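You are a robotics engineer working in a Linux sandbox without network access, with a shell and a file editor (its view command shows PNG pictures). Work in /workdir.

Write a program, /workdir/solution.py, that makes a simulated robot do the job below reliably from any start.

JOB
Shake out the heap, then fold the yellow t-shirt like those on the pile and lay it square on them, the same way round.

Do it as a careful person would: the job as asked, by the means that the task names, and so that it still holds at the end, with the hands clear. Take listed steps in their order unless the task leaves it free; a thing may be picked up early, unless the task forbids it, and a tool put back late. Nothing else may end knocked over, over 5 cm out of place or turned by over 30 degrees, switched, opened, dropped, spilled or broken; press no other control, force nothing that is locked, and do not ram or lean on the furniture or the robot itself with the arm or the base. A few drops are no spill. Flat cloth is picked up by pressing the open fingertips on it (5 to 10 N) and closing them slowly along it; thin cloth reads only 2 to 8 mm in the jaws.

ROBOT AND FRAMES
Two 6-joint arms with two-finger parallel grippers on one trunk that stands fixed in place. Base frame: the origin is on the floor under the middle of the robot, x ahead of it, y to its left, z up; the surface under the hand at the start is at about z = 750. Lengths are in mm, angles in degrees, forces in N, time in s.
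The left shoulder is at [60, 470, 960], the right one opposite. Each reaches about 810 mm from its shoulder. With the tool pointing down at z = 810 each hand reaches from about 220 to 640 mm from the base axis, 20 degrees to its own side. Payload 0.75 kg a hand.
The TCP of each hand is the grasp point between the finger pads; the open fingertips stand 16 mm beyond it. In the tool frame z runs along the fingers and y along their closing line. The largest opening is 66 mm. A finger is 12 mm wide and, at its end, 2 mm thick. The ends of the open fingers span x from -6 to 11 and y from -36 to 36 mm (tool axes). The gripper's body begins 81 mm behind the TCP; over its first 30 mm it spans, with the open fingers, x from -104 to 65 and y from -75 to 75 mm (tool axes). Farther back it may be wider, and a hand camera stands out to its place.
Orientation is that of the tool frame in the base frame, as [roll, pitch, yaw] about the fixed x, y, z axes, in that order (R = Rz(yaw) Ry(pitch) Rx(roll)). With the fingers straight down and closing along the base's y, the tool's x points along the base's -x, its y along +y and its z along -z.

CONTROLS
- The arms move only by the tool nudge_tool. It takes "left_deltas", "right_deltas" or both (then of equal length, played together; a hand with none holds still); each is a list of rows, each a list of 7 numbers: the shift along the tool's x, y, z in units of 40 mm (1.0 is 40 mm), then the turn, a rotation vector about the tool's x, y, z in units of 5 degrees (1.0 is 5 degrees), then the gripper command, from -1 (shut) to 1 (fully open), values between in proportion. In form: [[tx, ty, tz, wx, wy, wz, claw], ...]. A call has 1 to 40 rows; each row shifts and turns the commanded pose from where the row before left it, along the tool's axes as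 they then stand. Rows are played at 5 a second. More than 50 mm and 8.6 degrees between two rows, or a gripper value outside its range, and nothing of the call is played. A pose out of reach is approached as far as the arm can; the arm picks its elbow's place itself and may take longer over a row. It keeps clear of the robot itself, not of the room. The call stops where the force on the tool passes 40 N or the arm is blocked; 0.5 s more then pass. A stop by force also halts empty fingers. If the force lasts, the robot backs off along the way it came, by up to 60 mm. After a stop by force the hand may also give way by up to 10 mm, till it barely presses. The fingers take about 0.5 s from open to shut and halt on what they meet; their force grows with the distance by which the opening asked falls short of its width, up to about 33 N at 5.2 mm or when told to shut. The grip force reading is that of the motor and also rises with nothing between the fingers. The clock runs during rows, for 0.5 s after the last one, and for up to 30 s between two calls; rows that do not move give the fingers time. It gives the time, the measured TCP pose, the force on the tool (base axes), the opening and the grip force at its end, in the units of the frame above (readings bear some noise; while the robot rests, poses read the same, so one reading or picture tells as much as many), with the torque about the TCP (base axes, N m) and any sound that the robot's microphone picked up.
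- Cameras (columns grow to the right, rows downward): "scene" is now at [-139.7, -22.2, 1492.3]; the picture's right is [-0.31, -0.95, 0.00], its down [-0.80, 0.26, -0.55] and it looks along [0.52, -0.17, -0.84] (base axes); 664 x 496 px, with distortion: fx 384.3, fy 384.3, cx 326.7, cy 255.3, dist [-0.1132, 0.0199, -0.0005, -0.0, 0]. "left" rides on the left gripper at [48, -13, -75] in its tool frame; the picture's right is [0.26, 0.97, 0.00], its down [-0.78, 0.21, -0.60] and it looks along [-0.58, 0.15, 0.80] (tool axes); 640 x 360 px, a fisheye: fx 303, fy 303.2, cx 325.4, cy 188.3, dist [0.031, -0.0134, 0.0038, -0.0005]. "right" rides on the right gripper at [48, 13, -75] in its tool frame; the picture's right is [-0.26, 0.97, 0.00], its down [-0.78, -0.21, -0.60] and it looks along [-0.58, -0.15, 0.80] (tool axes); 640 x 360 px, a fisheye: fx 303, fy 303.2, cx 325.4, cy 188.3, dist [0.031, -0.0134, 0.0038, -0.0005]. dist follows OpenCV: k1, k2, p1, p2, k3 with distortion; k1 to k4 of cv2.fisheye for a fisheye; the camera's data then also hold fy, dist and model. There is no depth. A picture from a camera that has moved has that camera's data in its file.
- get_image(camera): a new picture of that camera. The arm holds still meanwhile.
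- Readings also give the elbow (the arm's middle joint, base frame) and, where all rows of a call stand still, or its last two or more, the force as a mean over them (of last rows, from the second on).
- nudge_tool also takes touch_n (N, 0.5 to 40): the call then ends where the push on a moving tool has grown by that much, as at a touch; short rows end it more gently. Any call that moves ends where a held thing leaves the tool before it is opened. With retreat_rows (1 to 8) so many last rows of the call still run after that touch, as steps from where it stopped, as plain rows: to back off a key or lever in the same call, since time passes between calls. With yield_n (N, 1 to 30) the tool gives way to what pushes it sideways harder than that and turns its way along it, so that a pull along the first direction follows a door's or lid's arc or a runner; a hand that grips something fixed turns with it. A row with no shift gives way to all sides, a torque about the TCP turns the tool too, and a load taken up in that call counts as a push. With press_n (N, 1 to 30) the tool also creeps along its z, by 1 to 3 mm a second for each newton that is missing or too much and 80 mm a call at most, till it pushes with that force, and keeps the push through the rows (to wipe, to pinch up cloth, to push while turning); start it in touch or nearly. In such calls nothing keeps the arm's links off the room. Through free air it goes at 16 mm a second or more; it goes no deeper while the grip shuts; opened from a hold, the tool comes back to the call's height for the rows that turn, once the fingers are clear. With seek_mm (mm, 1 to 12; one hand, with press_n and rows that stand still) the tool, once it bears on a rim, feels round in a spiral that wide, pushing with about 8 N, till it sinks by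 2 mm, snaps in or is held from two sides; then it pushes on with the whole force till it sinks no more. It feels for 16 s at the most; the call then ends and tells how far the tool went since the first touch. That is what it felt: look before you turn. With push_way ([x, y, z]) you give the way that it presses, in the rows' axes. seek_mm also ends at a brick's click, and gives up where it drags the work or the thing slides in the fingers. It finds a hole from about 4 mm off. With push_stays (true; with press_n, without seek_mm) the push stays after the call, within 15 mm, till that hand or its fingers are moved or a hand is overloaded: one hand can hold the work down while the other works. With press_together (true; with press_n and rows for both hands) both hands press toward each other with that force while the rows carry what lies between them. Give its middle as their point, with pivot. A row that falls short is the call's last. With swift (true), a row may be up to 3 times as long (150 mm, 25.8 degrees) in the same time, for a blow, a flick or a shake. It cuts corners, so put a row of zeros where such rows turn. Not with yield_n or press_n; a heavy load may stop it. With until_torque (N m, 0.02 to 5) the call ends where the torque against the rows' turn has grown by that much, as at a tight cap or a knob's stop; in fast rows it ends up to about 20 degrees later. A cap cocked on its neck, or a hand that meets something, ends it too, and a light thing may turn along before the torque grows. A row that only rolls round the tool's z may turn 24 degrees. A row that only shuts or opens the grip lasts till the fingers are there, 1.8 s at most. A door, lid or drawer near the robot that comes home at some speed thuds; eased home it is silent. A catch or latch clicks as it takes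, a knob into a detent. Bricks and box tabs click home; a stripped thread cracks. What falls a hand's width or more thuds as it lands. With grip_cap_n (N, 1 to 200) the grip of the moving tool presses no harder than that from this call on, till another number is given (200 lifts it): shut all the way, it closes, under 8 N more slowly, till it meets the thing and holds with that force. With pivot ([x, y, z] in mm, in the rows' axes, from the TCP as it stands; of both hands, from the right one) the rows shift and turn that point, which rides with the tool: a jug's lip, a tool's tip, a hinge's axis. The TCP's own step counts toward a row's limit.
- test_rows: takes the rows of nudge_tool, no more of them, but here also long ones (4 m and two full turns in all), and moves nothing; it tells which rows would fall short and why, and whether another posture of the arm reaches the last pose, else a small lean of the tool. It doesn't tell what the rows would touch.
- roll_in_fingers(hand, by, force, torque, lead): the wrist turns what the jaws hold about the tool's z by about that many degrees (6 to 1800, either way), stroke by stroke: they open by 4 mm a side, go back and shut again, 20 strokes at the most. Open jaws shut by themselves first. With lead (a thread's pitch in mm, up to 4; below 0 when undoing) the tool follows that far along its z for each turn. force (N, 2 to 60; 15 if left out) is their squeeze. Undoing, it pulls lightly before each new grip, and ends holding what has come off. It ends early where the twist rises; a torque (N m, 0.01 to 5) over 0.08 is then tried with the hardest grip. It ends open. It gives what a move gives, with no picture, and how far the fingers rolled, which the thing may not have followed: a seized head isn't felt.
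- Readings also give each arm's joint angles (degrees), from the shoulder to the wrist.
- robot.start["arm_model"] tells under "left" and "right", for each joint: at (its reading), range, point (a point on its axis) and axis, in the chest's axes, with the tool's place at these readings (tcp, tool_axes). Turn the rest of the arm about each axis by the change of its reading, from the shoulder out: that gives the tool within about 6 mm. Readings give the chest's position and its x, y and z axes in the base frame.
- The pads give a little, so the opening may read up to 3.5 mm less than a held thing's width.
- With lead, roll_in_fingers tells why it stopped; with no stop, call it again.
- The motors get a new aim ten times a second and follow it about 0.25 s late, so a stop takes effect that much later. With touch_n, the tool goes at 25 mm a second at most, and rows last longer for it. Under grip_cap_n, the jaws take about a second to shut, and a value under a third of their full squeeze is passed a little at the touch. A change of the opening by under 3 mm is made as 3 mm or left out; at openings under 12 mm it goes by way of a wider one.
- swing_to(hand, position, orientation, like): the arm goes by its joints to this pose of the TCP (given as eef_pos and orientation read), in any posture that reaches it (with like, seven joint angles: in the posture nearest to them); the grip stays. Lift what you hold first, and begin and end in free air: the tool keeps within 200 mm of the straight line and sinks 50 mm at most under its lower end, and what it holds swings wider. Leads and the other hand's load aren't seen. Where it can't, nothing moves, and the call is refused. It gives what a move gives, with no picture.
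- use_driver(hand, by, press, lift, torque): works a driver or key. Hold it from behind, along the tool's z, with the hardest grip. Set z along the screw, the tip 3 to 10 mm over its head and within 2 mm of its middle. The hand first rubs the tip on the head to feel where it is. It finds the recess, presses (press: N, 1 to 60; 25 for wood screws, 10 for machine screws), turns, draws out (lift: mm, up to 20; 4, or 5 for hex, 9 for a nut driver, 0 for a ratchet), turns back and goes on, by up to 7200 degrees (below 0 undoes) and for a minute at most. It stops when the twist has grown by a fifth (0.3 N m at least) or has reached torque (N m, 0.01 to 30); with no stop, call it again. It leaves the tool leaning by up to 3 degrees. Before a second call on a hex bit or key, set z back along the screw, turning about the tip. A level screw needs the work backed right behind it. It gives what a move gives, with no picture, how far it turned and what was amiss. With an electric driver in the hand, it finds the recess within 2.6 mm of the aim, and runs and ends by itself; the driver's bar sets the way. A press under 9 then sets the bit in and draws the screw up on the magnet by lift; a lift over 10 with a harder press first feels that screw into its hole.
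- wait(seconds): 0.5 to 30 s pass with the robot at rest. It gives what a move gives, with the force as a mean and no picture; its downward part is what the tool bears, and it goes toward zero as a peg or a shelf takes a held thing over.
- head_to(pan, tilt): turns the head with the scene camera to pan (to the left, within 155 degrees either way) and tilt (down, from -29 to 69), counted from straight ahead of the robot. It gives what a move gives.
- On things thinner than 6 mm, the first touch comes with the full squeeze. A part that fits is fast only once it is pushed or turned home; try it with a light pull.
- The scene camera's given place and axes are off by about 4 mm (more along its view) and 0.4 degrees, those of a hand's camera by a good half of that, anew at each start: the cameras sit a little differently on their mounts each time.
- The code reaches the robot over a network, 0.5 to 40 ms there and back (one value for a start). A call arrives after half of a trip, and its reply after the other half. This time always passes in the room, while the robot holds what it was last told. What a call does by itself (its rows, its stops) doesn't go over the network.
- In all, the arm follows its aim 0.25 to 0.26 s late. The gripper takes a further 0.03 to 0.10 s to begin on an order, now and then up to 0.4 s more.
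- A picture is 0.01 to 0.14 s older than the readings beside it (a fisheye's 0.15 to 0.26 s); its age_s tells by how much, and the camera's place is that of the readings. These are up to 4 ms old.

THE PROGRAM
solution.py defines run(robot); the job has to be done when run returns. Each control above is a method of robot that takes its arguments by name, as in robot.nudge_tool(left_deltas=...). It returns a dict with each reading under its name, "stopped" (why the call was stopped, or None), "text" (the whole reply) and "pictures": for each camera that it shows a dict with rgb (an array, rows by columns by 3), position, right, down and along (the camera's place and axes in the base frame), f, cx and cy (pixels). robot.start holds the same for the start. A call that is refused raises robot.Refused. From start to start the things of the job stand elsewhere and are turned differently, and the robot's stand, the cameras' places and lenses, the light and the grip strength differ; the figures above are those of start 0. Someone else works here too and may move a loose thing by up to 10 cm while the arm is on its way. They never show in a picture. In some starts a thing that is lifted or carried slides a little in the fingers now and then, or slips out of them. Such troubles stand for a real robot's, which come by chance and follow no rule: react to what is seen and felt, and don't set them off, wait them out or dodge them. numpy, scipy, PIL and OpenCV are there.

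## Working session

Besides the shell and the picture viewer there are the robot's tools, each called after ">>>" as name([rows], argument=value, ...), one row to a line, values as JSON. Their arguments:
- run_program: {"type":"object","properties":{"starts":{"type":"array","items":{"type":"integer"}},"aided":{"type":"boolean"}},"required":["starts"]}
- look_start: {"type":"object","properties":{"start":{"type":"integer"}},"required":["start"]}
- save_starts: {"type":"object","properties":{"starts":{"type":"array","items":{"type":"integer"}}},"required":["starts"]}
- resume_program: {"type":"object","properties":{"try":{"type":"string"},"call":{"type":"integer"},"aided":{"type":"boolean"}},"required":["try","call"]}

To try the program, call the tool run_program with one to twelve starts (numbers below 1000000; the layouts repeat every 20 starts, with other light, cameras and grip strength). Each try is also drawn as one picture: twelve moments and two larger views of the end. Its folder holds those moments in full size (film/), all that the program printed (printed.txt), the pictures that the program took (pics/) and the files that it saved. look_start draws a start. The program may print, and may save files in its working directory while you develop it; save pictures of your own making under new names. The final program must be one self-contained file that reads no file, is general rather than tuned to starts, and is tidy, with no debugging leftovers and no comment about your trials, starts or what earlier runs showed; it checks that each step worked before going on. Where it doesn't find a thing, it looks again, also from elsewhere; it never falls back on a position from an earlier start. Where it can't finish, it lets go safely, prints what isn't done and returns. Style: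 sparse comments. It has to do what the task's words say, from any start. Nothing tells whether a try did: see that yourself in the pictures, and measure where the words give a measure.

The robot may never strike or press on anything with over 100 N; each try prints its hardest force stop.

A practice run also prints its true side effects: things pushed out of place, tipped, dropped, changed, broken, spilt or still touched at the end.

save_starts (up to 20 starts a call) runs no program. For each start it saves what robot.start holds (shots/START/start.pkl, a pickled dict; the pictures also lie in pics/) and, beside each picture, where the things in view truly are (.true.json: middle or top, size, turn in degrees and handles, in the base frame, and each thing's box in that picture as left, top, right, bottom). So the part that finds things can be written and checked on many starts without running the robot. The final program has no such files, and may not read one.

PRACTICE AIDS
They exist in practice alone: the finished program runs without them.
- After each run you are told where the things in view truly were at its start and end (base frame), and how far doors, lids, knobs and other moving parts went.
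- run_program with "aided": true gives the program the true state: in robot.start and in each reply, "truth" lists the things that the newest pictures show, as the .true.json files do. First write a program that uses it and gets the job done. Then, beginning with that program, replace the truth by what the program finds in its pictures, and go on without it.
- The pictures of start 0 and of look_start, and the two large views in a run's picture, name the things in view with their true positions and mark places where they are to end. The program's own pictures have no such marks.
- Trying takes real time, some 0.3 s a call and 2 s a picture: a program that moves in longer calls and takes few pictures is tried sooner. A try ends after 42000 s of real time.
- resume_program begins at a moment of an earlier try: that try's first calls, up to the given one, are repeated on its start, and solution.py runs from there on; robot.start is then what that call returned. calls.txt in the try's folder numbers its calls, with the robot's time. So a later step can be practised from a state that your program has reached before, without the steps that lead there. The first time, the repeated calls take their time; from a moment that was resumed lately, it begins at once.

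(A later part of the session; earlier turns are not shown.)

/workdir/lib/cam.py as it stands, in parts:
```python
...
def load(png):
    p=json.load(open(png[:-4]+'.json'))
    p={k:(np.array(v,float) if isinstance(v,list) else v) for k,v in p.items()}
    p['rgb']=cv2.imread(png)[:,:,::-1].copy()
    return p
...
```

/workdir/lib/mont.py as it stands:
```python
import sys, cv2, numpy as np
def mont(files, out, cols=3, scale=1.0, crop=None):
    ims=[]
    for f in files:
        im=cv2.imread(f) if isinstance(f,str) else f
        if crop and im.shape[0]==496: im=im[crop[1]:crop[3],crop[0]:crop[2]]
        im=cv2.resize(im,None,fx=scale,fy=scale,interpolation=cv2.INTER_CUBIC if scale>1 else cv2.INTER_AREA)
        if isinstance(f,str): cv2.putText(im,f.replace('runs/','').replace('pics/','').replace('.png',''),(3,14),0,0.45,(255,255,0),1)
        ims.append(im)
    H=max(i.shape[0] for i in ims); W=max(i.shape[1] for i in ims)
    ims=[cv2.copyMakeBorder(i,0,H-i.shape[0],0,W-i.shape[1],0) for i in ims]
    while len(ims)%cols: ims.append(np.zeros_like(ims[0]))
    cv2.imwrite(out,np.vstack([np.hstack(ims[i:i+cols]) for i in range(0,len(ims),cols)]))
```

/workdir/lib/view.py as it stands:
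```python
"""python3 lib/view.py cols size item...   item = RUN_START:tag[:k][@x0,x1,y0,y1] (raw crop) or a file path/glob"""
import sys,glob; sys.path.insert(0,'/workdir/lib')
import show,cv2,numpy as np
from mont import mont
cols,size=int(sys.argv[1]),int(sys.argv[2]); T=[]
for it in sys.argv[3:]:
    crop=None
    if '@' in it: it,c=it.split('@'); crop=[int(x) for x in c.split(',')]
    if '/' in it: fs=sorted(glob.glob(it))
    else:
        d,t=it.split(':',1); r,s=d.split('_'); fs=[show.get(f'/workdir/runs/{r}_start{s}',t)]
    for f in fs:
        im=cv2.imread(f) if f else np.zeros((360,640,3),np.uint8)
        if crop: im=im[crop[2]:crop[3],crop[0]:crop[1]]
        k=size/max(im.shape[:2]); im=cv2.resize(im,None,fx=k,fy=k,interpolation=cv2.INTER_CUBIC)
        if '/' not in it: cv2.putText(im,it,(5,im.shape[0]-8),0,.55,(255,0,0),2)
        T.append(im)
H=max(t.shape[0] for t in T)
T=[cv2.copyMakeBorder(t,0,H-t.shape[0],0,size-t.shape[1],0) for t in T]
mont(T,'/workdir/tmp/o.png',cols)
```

View /workdir/tmp/o.png

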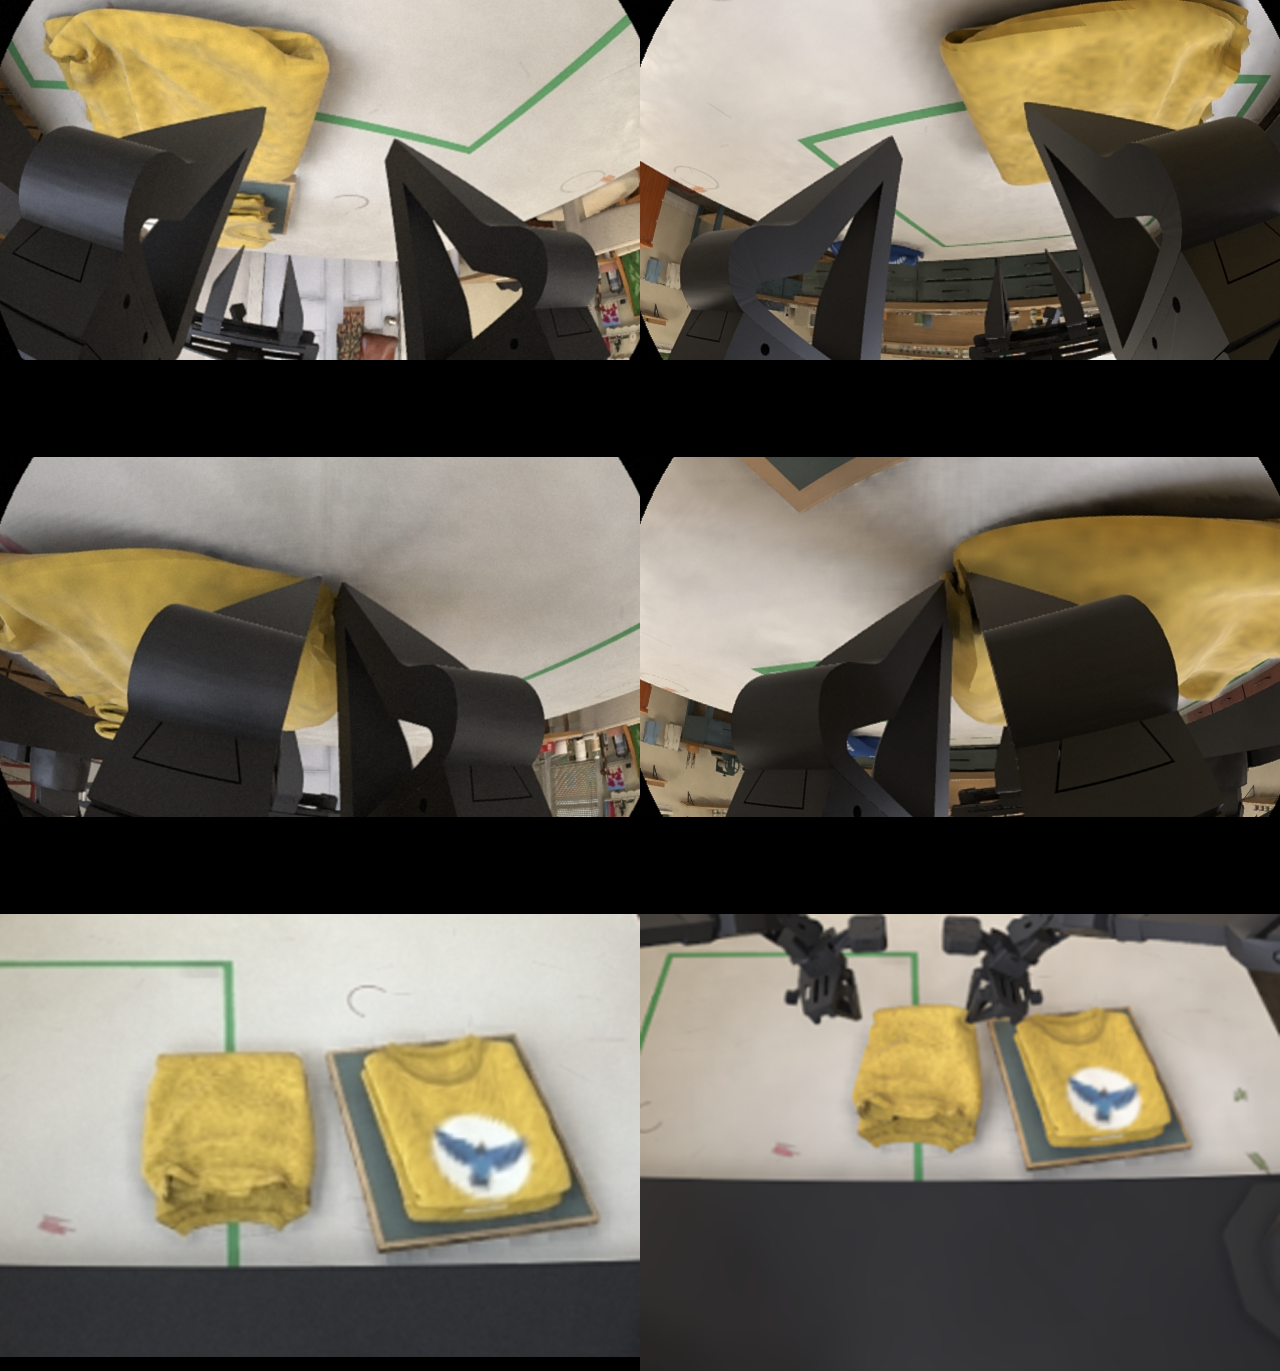

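```bash
cd /workdir; cat lib/com3.py; sed -n 1,141p lib/base0.py | tail -75; cat lib/vis0.py | tail -60
```

```text
def thing(b, name):
    return max((t for t in b.truth if t['name'] == name), key=lambda t: t['centre'][2])

def start_no(b):
    X = {0: (400, -419), 1: (458, -376), 2: (426, -332), 3: (420, -435), 4: (456, -353), 5: (436, -307), 6: (496, -312), 7: (371, -383), 8: (468, -339), 9: (382, -354), 10: (625, -95), 11: (424, -392), 12: (419, -235), 13: (471, -340), 14: (383, -439), 15: (485, -301), 16: (493, -350), 17: (408, -328), 18: (503, -331), 19: (401, -467)}
    c = thing(b, 'folded t-shirt')['centre'][:2]
    return min(X, key=lambda s: np.hypot(X[s][0] - c[0], X[s][1] - c[1]))

def true_pile(b):
    t = thing(b, 'folded t-shirt')
    return np.array(t['centre'][:2]), t['yaw'] + 90

def look(b, pile, tag, z=755):
    return outline(shirt_mask(b.snap(tag=tag), pile, z)[0])

def G_(w):
    return w / 33 - 1

def tool(a, pitch, side=0):
    return rot([*dirv(a), 0], side) @ ori(a, pitch)

def within(h, p, R):
    w = np.asarray(p) - 216 * R[:, 2] - SH[h]; d = np.linalg.norm(w)
    return d < 596 and np.degrees(np.arcsin(w[2] / d) + np.arccos(d / 606)) > 11

def fit(h, p, R, g=-1):
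    far = ori(radial(h, p), 52)[:, 2]
    axis = np.cross(R[:, 2], far)
    for t in np.arange(0, np.degrees(np.arccos(min(1, R[:, 2] @ far))) + 1):
        Q = rot(axis + 1e-9, t) @ R
        if within(h, p, Q): break
    return np.array(p, float), Q, g

def least_pitch(h, p, a, side=0, lo=0, hi=40):
    for t in range(lo, hi + 1):
        if within(h, p, tool(a, t, side)): break
    return t

def shift(d, g=None):
    return lambda s, h: fit(h, s.cmd[h][0] + np.array(d, float), s.cmd[h][1], s.grip[h] if g is None else g)

def nip(b, T, w):
    """T: hand -> (xy, R)"""
    at = lambda z, g: {h: (np.array([*p, z]), R, g) for h, (p, R) in T.items()}
    b.path('down', at(840, G_(w)), at(768, G_(w)), at(742, G_(w)))
    b.path('shut', dict(at(746, -1), n=3), {})

def stepA(b):
    oc = np.array(b.shirt()['own_corners'])
    G = {h: q[:2] for h, q in (('right', oc[2]), ('left', oc[3]))}
    pinch(b, G, width=36, above=880)
    half = np.linalg.norm(G['left'] - G['right']) / 2 + 40
    c = (480, 80)
    b.path('lift', {h: by((0, 0, 90)) for h in SH}, pair(c, half, 1200, 0, 55))
    half = stretch(b, c, half, 1200)
    b.path('lay', pair((620, 80), half, 1100, 0, 55), pair((290, 80), half, 790, 0, 0))
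    release(b, SH); park(b)

def stepB(b, pile, end, a, kind):
    H = find_hem(look(b, pile, 'afterA'))
    e, n = dirv(H['a']), dirv(H['a'] + 90)
    G = {'left': H['L'] - 7 * (e + n), 'right': H['R'] - 7 * (e - n)}
    pinch(b, G, width=38)
    half = np.linalg.norm(G['left'] - G['right']) / 2 - 10
    end = np.array(end, float); e = dirv(a); c = end - 270 * e
    b.path('lift', {h: by((0, 0, 90)) for h in SH}, pair(c, half, 1230, a, 45))
    half = stretch(b, c, half, 1230, a, 45, step=12) - 4
    at = lambda u, z, lo=30: pair(end + u * e, half, z, a, lo)
    if kind == 0:
        shake(b, c, half, 1240, a, 45)
        b.snap(tag='hang')
        b.path('layB', at(-420, 1200), {}, at(-380, 1120), at(-60, 830), at(0, 768))
    elif kind == 1:
        b.path('shake', *[l for u in (-170, -340, -170, -340) for l in (at(u, 1240, 45), {})], at(-380, 1230, 45), swift=True)
        b.snap(tag='hang')
        b.path('layB', at(-420, 1200), {}, {}, at(-400, 1130), at(-270, 1000), at(-60, 830), at(0, 768))
    else:
        b.path('back', at(-200, 1190, 45), at(-420, 1000), at(-420, 1210), {})
        b.snap(tag='hang')
        b.path('layB', at(-400, 1130), at(-270, 1000), at(-60, 830), at(0, 768))
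    b.path('open', {h: by(g=G_(24)) for h in SH}, {h: by((*(22 * e), 8)) for h in SH}, {h: by((0, 0, 60), back=20) for h in SH})
    park(b)

def flap_legs(h, s, o, a, u, edge, hw, R, inner, du=0, side=15):
    e, n = dirv(a), dirv(a + 90) * s
    end = 2 * hw + 18 - inner; L = inner - hw; top = min(0.85 * L, 62)
    at = lambda f, z, k: fit(h, [*(o + (u + du * f) * e + (edge + (end - edge) * f) * n), z], rot([*e, 0], s * side * k) @ R)
    return [at(.12, 752 + .6 * top, 0), at(.4, 755 + top, .3), at(.75, 755 + top, .7), at(1, 768, 1)]

def flap(b, h, o, a, u, v, hw, du=0, w=32):
    s = S[h]; e, n = dirv(a), dirv(a + 90) * s
    inner = v - 20; mid = inner + w / 2
    last = np.array([*(o + (u + du) * e + (2 * hw + 18 - inner - 28) * n), 770])
    side = 20 if u < -60 else 0
    R = tool(a, least_pitch(h, last, a, s * side, hi=35 if u > -200 else 5))
    nip(b, {h: (o + u * e + mid * n, R)}, w)
    legs = flap_legs(h, s, o, a, u, mid, hw, R, inner, du, side)
    b.path('flap', *[{h: l, 'step': 30} for l in legs])
    b.snap(tag='held')
    b.path('open', {h: by(g=G_(22))}, {h: shift((*(-28 * n), 5))}, {h: by((0, 0, 70))})
    b.path('away', {h: P(h, [420, s * 330, 930], G_(32), yaw=a)}, swift=True)

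def edge_at(C, o, a, s, u):
    U, V = (C - o) @ dirv(a), (C - o) @ dirv(a + 90) * s
    return np.percentile(V[(abs(U - u) < 10) & (V > 0)], 80)

def sleeve_at(C, o, a, s):
    U, V = (C - o) @ dirv(a), (C - o) @ dirv(a + 90) * s
    zone = (U > -330) & (U < -250)
    i = np.argmax(V + 0.3 * U - 1e3 * ~zone)
    return U[i], V[i]

def both(b, s, o, a, C):
    far = 'left' if s > 0 else 'right'; near = 'right' if s > 0 else 'left'
    e, n = dirv(a), dirv(a + 90) * s
    us, vs = -310, min(edge_at(C, o, a, s, -310) - 14, 190)
    vh = edge_at(C, o, a, s, -35); inner = vh - 20; mid = inner + 16
    Rf = tool(a, least_pitch(far, [*(o - 22 * e + 20 * n), 770], a))
    pn = o + us * e + vs * n
    Rn = fit(near, [*pn, 742], ori(radial(near, pn), 0))[1]
    nip(b, {far: (o - 30 * e + mid * n, Rf), near: (pn, Rn)}, 32)
    A = flap_legs(far, s, o, a, -30, mid, 80, Rf, inner, 8, 0)
    B = flap_legs(near, s, o, a, us, vs, 90, Rn, vs - 8, 0, 0)
    b.path('flap', *[{far: x, near: y, 'step': 30} for x, y in zip(A, B)])
    b.snap(tag='held')
    b.path('open', {h: by(g=G_(22)) for h in SH}, {far: shift((*(-28 * n), 5)), near: by((*(-15 * n), 12))}, {h: by((0, 0, 80)) for h in SH})

        if r.get('truth') and any(t['name'] == 't-shirt' for t in r['truth']): s.truth = r['truth']
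        print(f'#{s.n}', name, tag, 'dt %.0f' % (time.time() - t), time.strftime('%H:%M'), 'clock', r.get('clock'), 'stop', r.get('stopped'))
        for l in r['text'].split('\n'):
            if not l.startswith(KNOWN) and l != 'taken': print('    TEXT', l)
        if 'left_eef_pos' in r:
            for h in SH:
                if h + '_deltas' not in k: continue
                p, R = s.pose(h)
                print('   ', h[0], np.round(p), 'err', np.round(p - s.cmd[h][0]), np.round(np.degrees(Rot.from_matrix(R @ s.cmd[h][1].T).as_rotvec()), 1), 'F', s.last[h + '_contact_force'], 'w', s.last[h + '_gripper_width'], s.last[h + '_finger_force'])
        for t in r.get('truth', []) or []:
            if t.get('name') == 't-shirt': print('    T', np.array(t['own_corners'], int).tolist(), t['neck'], t['lies_open'], t['top_z'])
        return r
    def path(s, tag, *legs, **k):
        rows = {h: [] for h in SH}
        used = [h for h in SH if any(h in l for l in legs)]
        big = 3 if k.get('swift') else 1
        for leg in legs:
            n = leg.get('n', 1)
            goal = {h: leg.get(h, (*s.cmd[h], s.grip[h])) for h in used}
            goal = {h: (g(s, h) if callable(g) else g) for h, g in goal.items()}
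            for h, (p, R, g) in goal.items():
                p0, R0 = s.cmd[h]
                d = np.linalg.norm((p - 16 * R[:, 2]) - (p0 - 16 * R0[:, 2]))
                n = max(n, d / leg.get('step', 46 * big), np.degrees(Rot.from_matrix(R0.T @ R).magnitude()) / (8.3 * big))
            n = int(np.ceil(n - 1e-6))
            for h, (p, R, g) in goal.items():
                p0, R0 = s.cmd[h]; w = Rot.from_matrix(R0.T @ R).as_rotvec() / n
                Rc = R0; g0 = s.grip[h]
                for i in range(n):
                    Rn = Rc @ Rot.from_rotvec(w).as_matrix()
                    d = (p - p0) / n - 16 * (Rn[:, 2] - Rc[:, 2])
                    rows[h].append([float(x) for x in (*(Rc.T @ d / 40), *(np.degrees(w) / 5), np.clip(g0 + (g - g0) * (i + 1) / n, -1, 1))])
                    Rc = Rn
                s.cmd[h] = (np.array(p, float), R); s.grip[h] = g
        for i in range(0, len(rows[used[0]]), 40):
            r = s.call('nudge_tool', tag, **{h + '_deltas': rows[h][i:i + 40] for h in used}, **k)
            if r['stopped']: break
        if r['stopped'] or any(np.linalg.norm(s.err(h)) > 45 for h in used):
            print('    RESYNC')
            for h in used: s.cmd[h] = s.pose(h)
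        return r
    def snap(s, cam='scene', tag=''):
        return s.call('get_image', tag, camera=cam)['pictures'][cam]

def by(d=(0, 0, 0), g=None, back=0):
    return lambda s, h: (s.cmd[h][0] + np.array(d, float) - back * s.cmd[h][1][:, 2], s.cmd[h][1], s.grip[h] if g is None else g)

def pinch(b, G, width=46, z=742, rows=3, yaw={}, lo=15, above=850):
    g = width / 33 - 1
    T = {h: P(h, [*G[h], z], g, yaw.get(h), lo) for h in G}
    b.path('above', {h: (np.array([*G[h], above]), T[h][1], g) for h in G})
    b.path('down', {h: (T[h][0] + [0, 0, 25], T[h][1], g) for h in G}, T)
    b.path('shut', dict({h: by((0, 0, 4), -1) for h in G}, n=rows), {})

def release(b, hands, g=0.2):
    b.path('open', {h: by(g=g) for h in hands}, {h: by((0, 0, 25), back=50) for h in hands}, {h: by((0, 0, 45)) for h in hands})

def park(b):
    b.path('park', {h: P(h, [280, S[h] * 500, 1030], 0.4, yaw=-S[h] * 10) for h in SH}, swift=True)

def pair(c, half, z, a=0, lo=0):
    n = dirv(a + 90)
    return {h: P(h, [*(np.array(c, float) + S[h] * half * n), z], -1, lo=lo) for h in SH}

def stretch(b, c, half, z, a=0, lo=55, step=30, most=290):
    n = dirv(a + 90)
    while half < most:
        half += step
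        b.path('stretch', pair(c, half, z, a, lo))
        pull = (b.err('right') - b.err('left'))[:2] @ n
        if pull > 16: return half - (pull - 8) / 2
    return half

def shake(b, c, half, z, a=0, lo=55):
    b.path('shake', *[l for dz in (60, -50, 60, -50) for l in (pair(c, half, z + dz, a, lo), {})], pair(c, half, z, a, lo), swift=True)
    m = (b < 0.68 * r) & (g > 0.70 * r) & (r > 0.2)
    return cv2.morphologyEx(m.astype(np.uint8), cv2.MORPH_OPEN, np.ones((3, 3), np.uint8))

def rect(c, a, hu, hv):
    e, n = dirv(a), dirv(a + 90)
    return np.array([np.asarray(c[:2]) + su * hu * e + sv * hv * n for su, sv in ((1, 1), (-1, 1), (-1, -1), (1, -1))])

def shirt_mask(p, pile, z=755):
    k = balanced(top_view(p, z)); m = yellow(k)
    if pile is not None:
        c, a = pile; cam = p['position']
        q = [cam[:2] + (rect(c, a, hu, hv) - cam[:2]) * (cam[2] - z) / (cam[2] - h) for h, hu, hv in ((750, 134, 124), (810, 124, 104))]
        cv2.fillConvexPoly(m, cv2.convexHull(to_px(np.vstack(q)).astype(np.int32)), 0)
    n, lab, st, cen = cv2.connectedComponentsWithStats(m)
    ok = [i for i in range(1, n) if abs(to_xy(cen[i])[1]) < 500 and to_xy(cen[i])[0] < 850]
    i = max(ok, key=lambda i: st[i, 4])
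    return ndi.binary_fill_holes(lab == i).astype(np.uint8), k

def outline(m):
    c = max(cv2.findContours(m, cv2.RETR_EXTERNAL, cv2.CHAIN_APPROX_NONE)[0], key=len)[:, 0]
    return to_xy(ndi.gaussian_filter1d(c.astype(float), 1.5, axis=0, mode='wrap'))

def find_hem(C, depth=120):
    best = None
    for a in range(0, 360, 3):
        e, n = dirv(a), dirv(a + 90)
        u, v = C @ e, C @ n
        top = np.percentile(u, 93)
        band = (u > top - depth) & (u < top - 25)
        if band.sum() < 20: continue
        mid = (v[band].max() + v[band].min()) / 2
        l, r = np.median(v[band & (v > mid)]), np.median(v[band & (v < mid)])
        if not 250 < l - r < 360: continue
        on = (u > top - 30) & (v < l - 20) & (v > r + 20)
        if on.sum() < 20: continue
        h = np.median(u[on])
        def cover(t, d, lo, hi):
            s = np.zeros(12); i = ((t - lo) / (hi - lo) * 12); w = (i >= 0) & (i < 12)
            np.maximum.at(s, i[w].astype(int), np.exp(-(d[w] / 9) ** 2))
            return s.mean()
        sc = (cover(v, u - h, r + 15, l - 15) ** 2 * cover(u, v - l, h - depth, h - 15) * cover(u, v - r, h - depth, h - 15)) ** .25
        if best is None or sc > best['score']: best = dict(score=sc, a=a, h=h, l=l, r=r)
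    if best:
        e, n = dirv(best['a']), dirv(best['a'] + 90)
        for s, key in ((1, 'L'), (-1, 'R')):
            best[key] = C[np.argmax(C @ (e + s * n) - 1e3 * (C @ e < best['h'] - 60))]
    return best

def body_frame(C, a, depth=(30, 220)):
    """Origin at the middle of the hem, axis a from the collar to the hem, from the two side edges."""
    for _ in range(3):
        e, n = dirv(a), dirv(a + 90)
        u, v = C @ e, C @ n
        h = np.percentile(u, 95)
        band = (u < h - depth[0]) & (u > h - depth[1])
        mid = (v[band].max() + v[band].min()) / 2
        fits = [np.polyfit(u[band & (s * (v - mid) > 0)] - h, v[band & (s * (v - mid) > 0)], 1) for s in (1, -1)]
        o = h * e + (fits[0][1] + fits[1][1]) / 2 * n
        a += np.degrees(np.arctan((fits[0][0] + fits[1][0]) / 2))
    return o, a, fits[0][1] - fits[1][1] - 120 * (fits[0][0] - fits[1][0])
```

```bash
cd /workdir; grep -n "def \|scoop" lib/exp2.py lib/exp3.py lib/exp4.py lib/exp5.py; python3 - <<'E'
import pickle
s=pickle.load(open('shots/3/start.pkl','rb'))
import pprint
pprint.pprint(s['arm_model']['left'])
E
ls runs/013_start3/pics runs/013_start3/film; cat m/dry7.py m/fake.py
```

```text
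lib/exp2.py:2:def thing(b, name):
lib/exp2.py:5:def shove(b, c, a, side, dist, z=750):
lib/exp2.py:15:def run(robot):
lib/exp3.py:2:def thing(b, name):
lib/exp3.py:5:def start_no(b):
lib/exp3.py:10:def true_pile(b):
lib/exp3.py:14:def look(b, pile, tag, z=755):
lib/exp3.py:17:def G_(w):
lib/exp3.py:20:def tool(a, pitch, side=0):
lib/exp3.py:23:def within(h, p, R):
lib/exp3.py:27:def fit(h, p, R, g=-1):
lib/exp3.py:35:def least_pitch(h, p, a, side=0, lo=0, hi=40):
lib/exp3.py:40:def shift(d, g=None):
lib/exp3.py:43:def nip(b, T, w):
lib/exp3.py:49:def stepA(b):
lib/exp3.py:60:def stepB(b, pile, end, a, kind):
lib/exp3.py:85:def flap_legs(h, s, o, a, u, edge, hw, R, inner, du=0, side=15):
lib/exp3.py:91:def flap(b, h, o, a, u, v, hw, du=0, w=32):
lib/exp3.py:104:def edge_at(C, o, a, s, u):
lib/exp3.py:108:def sleeve_at(C, o, a, s):
lib/exp3.py:114:def both(b, s, o, a, C):
lib/exp3.py:129:def run(robot):
lib/exp4.py:2:def see(b, pile, tag, z=755):
lib/exp4.py:7:def hover(b, T, w, back=50, plane=756):
lib/exp4.py:18:def parked(b):
lib/exp4.py:22:def v3(xy, z=0):
lib/exp4.py:25:def blend(R0, R1, f):
lib/exp4.py:28:def strip_frame(C):
lib/exp4.py:38:def half_fold(b, pile):
lib/exp4.py:49:    def at(du, z):
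lib/exp4.py:70:def packet_frame(C, a):
lib/exp4.py:77:def side_tool(h, a, pitch, flip, fwd=0):
lib/exp4.py:80:def carry(b, kind):
lib/exp4.py:105:    def at(m, yaw, z, flip, pitch, fwd=0):
lib/exp4.py:123:def run(robot):
lib/exp5.py:2:def see(b, pile, tag, z=755):
lib/exp5.py:7:def hover(b, T, w, back=50, plane=756):
lib/exp5.py:18:def parked(b):
lib/exp5.py:22:def v3(xy, z=0):
lib/exp5.py:25:def blend(R0, R1, f):
lib/exp5.py:28:def strip_frame(C):
lib/exp5.py:39:def leaning(h, p, yaw, lo=0, g=-1):
lib/exp5.py:46:def half_fold(b, pile, want=216):
lib/exp5.py:56:    def at(du, z):
lib/exp5.py:81:def packet_frame(C, a):
lib/exp5.py:88:def carry(b, w=56, inset=20):
lib/exp5.py:105:    def at(m, yaw, z, k=0):
lib/exp5.py:119:def run(robot):
{'at': [52.75, 21.09, 0.01, 75.92, 0.01, 84.29, 52.45],
 'axis': [[0.0, 0.0, -1.0],
          [0.796, 0.6053, 0.0],
          [0.0, 0.0, 0.0],
          [0.796, 0.6053, 0.0],
          [-0.6008, 0.79, 0.1222],
          [0.7959, 0.6054, -0.0002],
          [0.014, -0.018, 0.9997]],
 'point': [[60.0, 470.0, -48.1],
           [60.0, 470.0, 0.0],
           [60.0, 470.0, 0.0],
           [159.0, 339.8, 258.5],
           [279.1, 181.8, 234.0],
           [339.2, 102.8, 221.8],
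           [337.8, 104.7, 117.1]],
 'range': [[-175.0, 175.0],
           [-104.0, 70.0],
           [0.0, 0.0],
           [2.0, 178.0],
           [-175.0, 175.0],
           [-105.0, 126.0],
           [-175.0, 175.0]],
 'slides': [False, False, False, False, False, False, False],
 'tcp': [336.5, 106.4, 22.1],
 'tool_axes': [[-0.9999, 0.0042, 0.0133],
               [0.0044, 0.9998, 0.0179],
               [-0.0132, 0.018, -0.9998]]}
runs/013_start3/film:
00_68s.png
01_72s.png
02_78s.png
03_85s.png
04_89s.png
05_97s.png
06_98s.png
07_110s.png
08_113s.png
09_119s.png
10_124s.png
11_127s.png

runs/013_start3/pics:
055_scene.json
055_scene.png
056_scene.json
056_scene.png
058_left.json
058_left.png
059_right.json
059_right.png
063_scene.json
063_scene.png
067_scene.json
067_scene.png
069_scene.json
069_scene.png
071_scene.json
071_scene.png
075_scene.json
075_scene.png
076_scene.json
076_scene.png
089_scene.json
089_scene.png
090_scene.json
090_scene.png
092_left.json
092_left.png
093_right.json
093_right.png
098_scene.json
098_scene.png
100_left.json
100_left.png
101_right.json
101_right.png
103_scene.json
103_scene.png
104_left.json
104_left.png
106_scene.json
106_scene.png
import sys,os,importlib.util; sys.path[:0]=['/workdir']
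os.chdir('/workdir/tmp')
sp=importlib.util.spec_from_file_location('fk','/workdir/m/fake.py'); fk=importlib.util.module_from_spec(sp); sp.loader.exec_module(fk)
import solution as so, numpy as np, cv2
def place(q,o,a): return np.array(o)+q[:,:1]*so.dirv(a)+q[:,1:]*so.dirv(a+90)
STRIP=np.array([(0,78),(-412,88),(-428,50),(-415,0),(-428,-50),(-412,-88),(0,-78)],float)
PACK=np.array([(-172,85),(-372,88),(-388,50),(-375,0),(-388,-50),(-372,-88),(-172,-85)],float)
O=(float(sys.argv[1]),float(sys.argv[2])); A=float(sys.argv[3])
for s in map(int,sys.argv[4:]):
    f=fk.Fake(s); seq=[]
    for t in f.truth[1:]: t['centre'][:2]=[372,-274]; t['yaw']=-83
    def sm(pic,pile,z):
        m=np.zeros((len(so.XS),len(so.YS)),np.uint8); cv2.fillPoly(m,[so.to_px(place(seq.pop(0) if seq else PACK,O,A)).astype(np.int32)],1); return m
    so.shirt_mask=sm; so.hand_offset=lambda *a:np.zeros(6)
    def stroke(arms,K,h,p,o=so.__dict__.setdefault('o_stroke',so.stroke)):
        o(arms,K,h,p); b=arms.robot.true('shirt board'); d=K[-1,2]-K[0,2]; c=K[-1,:2]+so.turned(b[:2]-K[0,:2],d)
        print('  stroke',h,p,np.round(b),'->',np.round(c),round(b[2]+d))
        for t in f.truth[1:]: t['centre'][:2]=c; t['yaw']=b[2]+d-90
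    so.stroke=stroke
    so.run(f); print(s,'time',round(f.t))
import pickle, json, sys, numpy as np
sys.path.insert(0,'/workdir/lib')
import ik, fake as f0
from scipy.spatial.transform import Rotation as Rot
class Fake(f0.Fake):
    def swing_to(s, hand, position, orientation, like=None):
        s.p[hand]=np.array(position); s.R[hand]=Rot.from_euler('xyz',orientation,degrees=True).as_matrix()
        s.q[hand]=ik.ik(hand,np.array(like)[ik.J],s.p[hand],s.R[hand])[0]; s.t+=2
        return s.reply()
    def reply(s):
        r=f0.Fake.reply(s)
        for h in s.q: r[h+'_contact_force']=[0,0,max(0,3*(757-(s.p[h]+16*s.R[h][:,2])[2]))]
        return r
    def nudge_tool(s, **k):
        r=f0.Fake.nudge_tool(s, **k)
        for h in s.q:
            if s.q[h][4]<8 or abs(s.q[h][3])>140: s.w(h+' wrist',1,np.round(s.q[h]).tolist())
        if s.warn:
            f=sys._getframe(1); t=[]
            while f: t.append(f'{f.f_code.co_name}:{f.f_lineno}'); f=f.f_back
            print(t[2:4],s.warn); s.warn={}
        return r
```

```bash
cd /workdir; sed -n 70,130p lib/exp4.py; python3 lib/view.py 3 426 'runs/013_start3/pics/055_scene.png@220,500,150,380' 'runs/013_start3/pics/089_scene.png@220,500,150,380' 'runs/013_start3/pics/098_scene.png@180,520,60,380' 'runs/013_start3/pics/100_left.png' 'runs/013_start3/pics/101_right.png' 'runs/013_start3/pics/103_scene.png@180,520,60,380' 'runs/013_start3/pics/104_left.png' 'runs/013_start3/pics/106_scene.png@180,520,60,380'  'runs/013_start3/pics/058_left.png'
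```

```text
def packet_frame(C, a):
    an = cv2.minAreaRect(C.astype(np.float32))[2]
    a = a + (an - a + 45) % 90 - 45
    e, n = dirv(a), dirv(a + 90); u, v = C @ e, C @ n
    c = (np.percentile(u, 8) + np.percentile(u, 92)) / 2 * e + (np.percentile(v, 10) + np.percentile(v, 90)) / 2 * n
    return c, a

def side_tool(h, a, pitch, flip, fwd=0):
    return ori(a - S[h] * (90 - fwd), pitch) @ rot([0, 0, 1], S[h] * (90 - flip))

def carry(b, kind):
    C = see(b, None, 'packet', 762); pc, pa = true_pile(b)
    c, a = packet_frame(C, 0); e, n = dirv(a), dirv(a + 90)
    u, v = (C - c) @ e, (C - c) @ n
    end = np.median(u[(u > 60) & (abs(v) < 60)])
    hw = {h: edge_at(C, c, a, S[h], end - 165) for h in SH}
    top = {h: u[abs(S[h] * v - hw[h] + 18) < 6].min() for h in SH}
    print('packet', c, a, 'end', end, 'hw', hw, 'top', top)
    if kind == 2:
        w, pitch = 52, 24
        G = {h: v3(c + (top[h] + 24) * e + S[h] * (hw[h] - 14) * n, 743 + w / 2 * np.sin(np.radians(pitch))) for h in SH}
        R = {h: side_tool(h, a, pitch, 0, -8) for h in SH}
        inset = 16
    else:
        w = 50
        G = {h: v3(c + (top[h] + 15) * e + S[h] * (hw[h] - 18) * n, 742) for h in SH}
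        R = {h: side_tool(h, a, 35, 90) for h in SH}
        inset = 0
    D = hover(b, {h: (G[h] + [0, 0, 15], R[h]) for h in SH}, w, plane=762)
    T = {h: (G[h] + D[h], R[h], G_(w)) for h in SH}
    b.path('down', {h: (p + [0, 0, 35], R_, g) for h, (p, R_, g) in T.items()}, dict(T, step=20))
    b.path('shut', dict({h: (v3(T[h][0], 747), R[h], -1) for h in SH}, n=4), {})
    b.snap('left', 'got'); b.snap('right', 'got')
    mid = (T['left'][0] + T['right'][0])[:2] / 2; half = (T['left'][0] - T['right'][0])[:2] @ n / 2 - (8 if kind == 2 else 0)
    L = end - ((G['left'] + G['right'])[:2] / 2 - c) @ e - (0 if kind == 2 else 10)
    def at(m, yaw, z, flip, pitch, fwd=0):
        return dict({h: fit(h, v3(m + S[h] * half * dirv(yaw + 90), z), side_tool(h, yaw, pitch, flip if kind == 2 else 90, fwd * (h == 'left'))) for h in SH}, step=36)
    hi = 60 if kind == 2 else 45
    b.path('lift', at(mid + 5 * e, a, 790, 10, 35), at(mid + .25 * L * e, a, 755 + .65 * L, 45, hi), at(mid + .7 * L * e, a, 765 + L, 80, hi), at(mid + .7 * L * e, a, 850 + L, 90, hi))
    b.snap(tag='hang')
    pe = dirv(pa); foot = pc - 108 * pe
    arc = lambda t, z0=812: (foot + L * np.sin(np.radians(t)) * pe, pa, z0 + L * np.cos(np.radians(t)), 90 + t)
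    b.path('carry', at(foot - 10 * pe, pa, 850 + L, 90, hi, 10), {}, {}, at(foot - 10 * pe, pa, 806 + L, 90, hi, 10))
    b.snap(tag='touch')
    b.path('lay', *[at(*arc(t), hi + 5, 10) for t in (25, 50, 70, 87)])
    b.snap(tag='placed')
    if kind == 2:
        b.path('open', {h: by((0, 0, 6), G_(22)) for h in SH}, dict({h: by((0, 0, -8), back=55) for h in SH}, step=20), {h: by((0, 0, 80), back=30) for h in SH})
    else:
        b.path('open', {h: by(g=G_(26)) for h in SH}, {h: shift((*(14 * pe), 10)) for h in SH}, {h: by((0, 0, 50), back=50) for h in SH})
    park(b)
    b.snap(tag='end')

def run(robot):
    b = Bot(robot); parked(b); b.snap(); pile = true_pile(b); home = board_pose(b)
    a = half_fold(b, pile)
    see(b, pile, 'folded', 762)
    slide_board(b, dock(b.mask), b.mask)
    carry(b, 2)
    slide_board(b, home, np.zeros_like(b.mask) + np.eye(*b.mask.shape, k=790, dtype=np.uint8))
    b.snap(tag='final')
```

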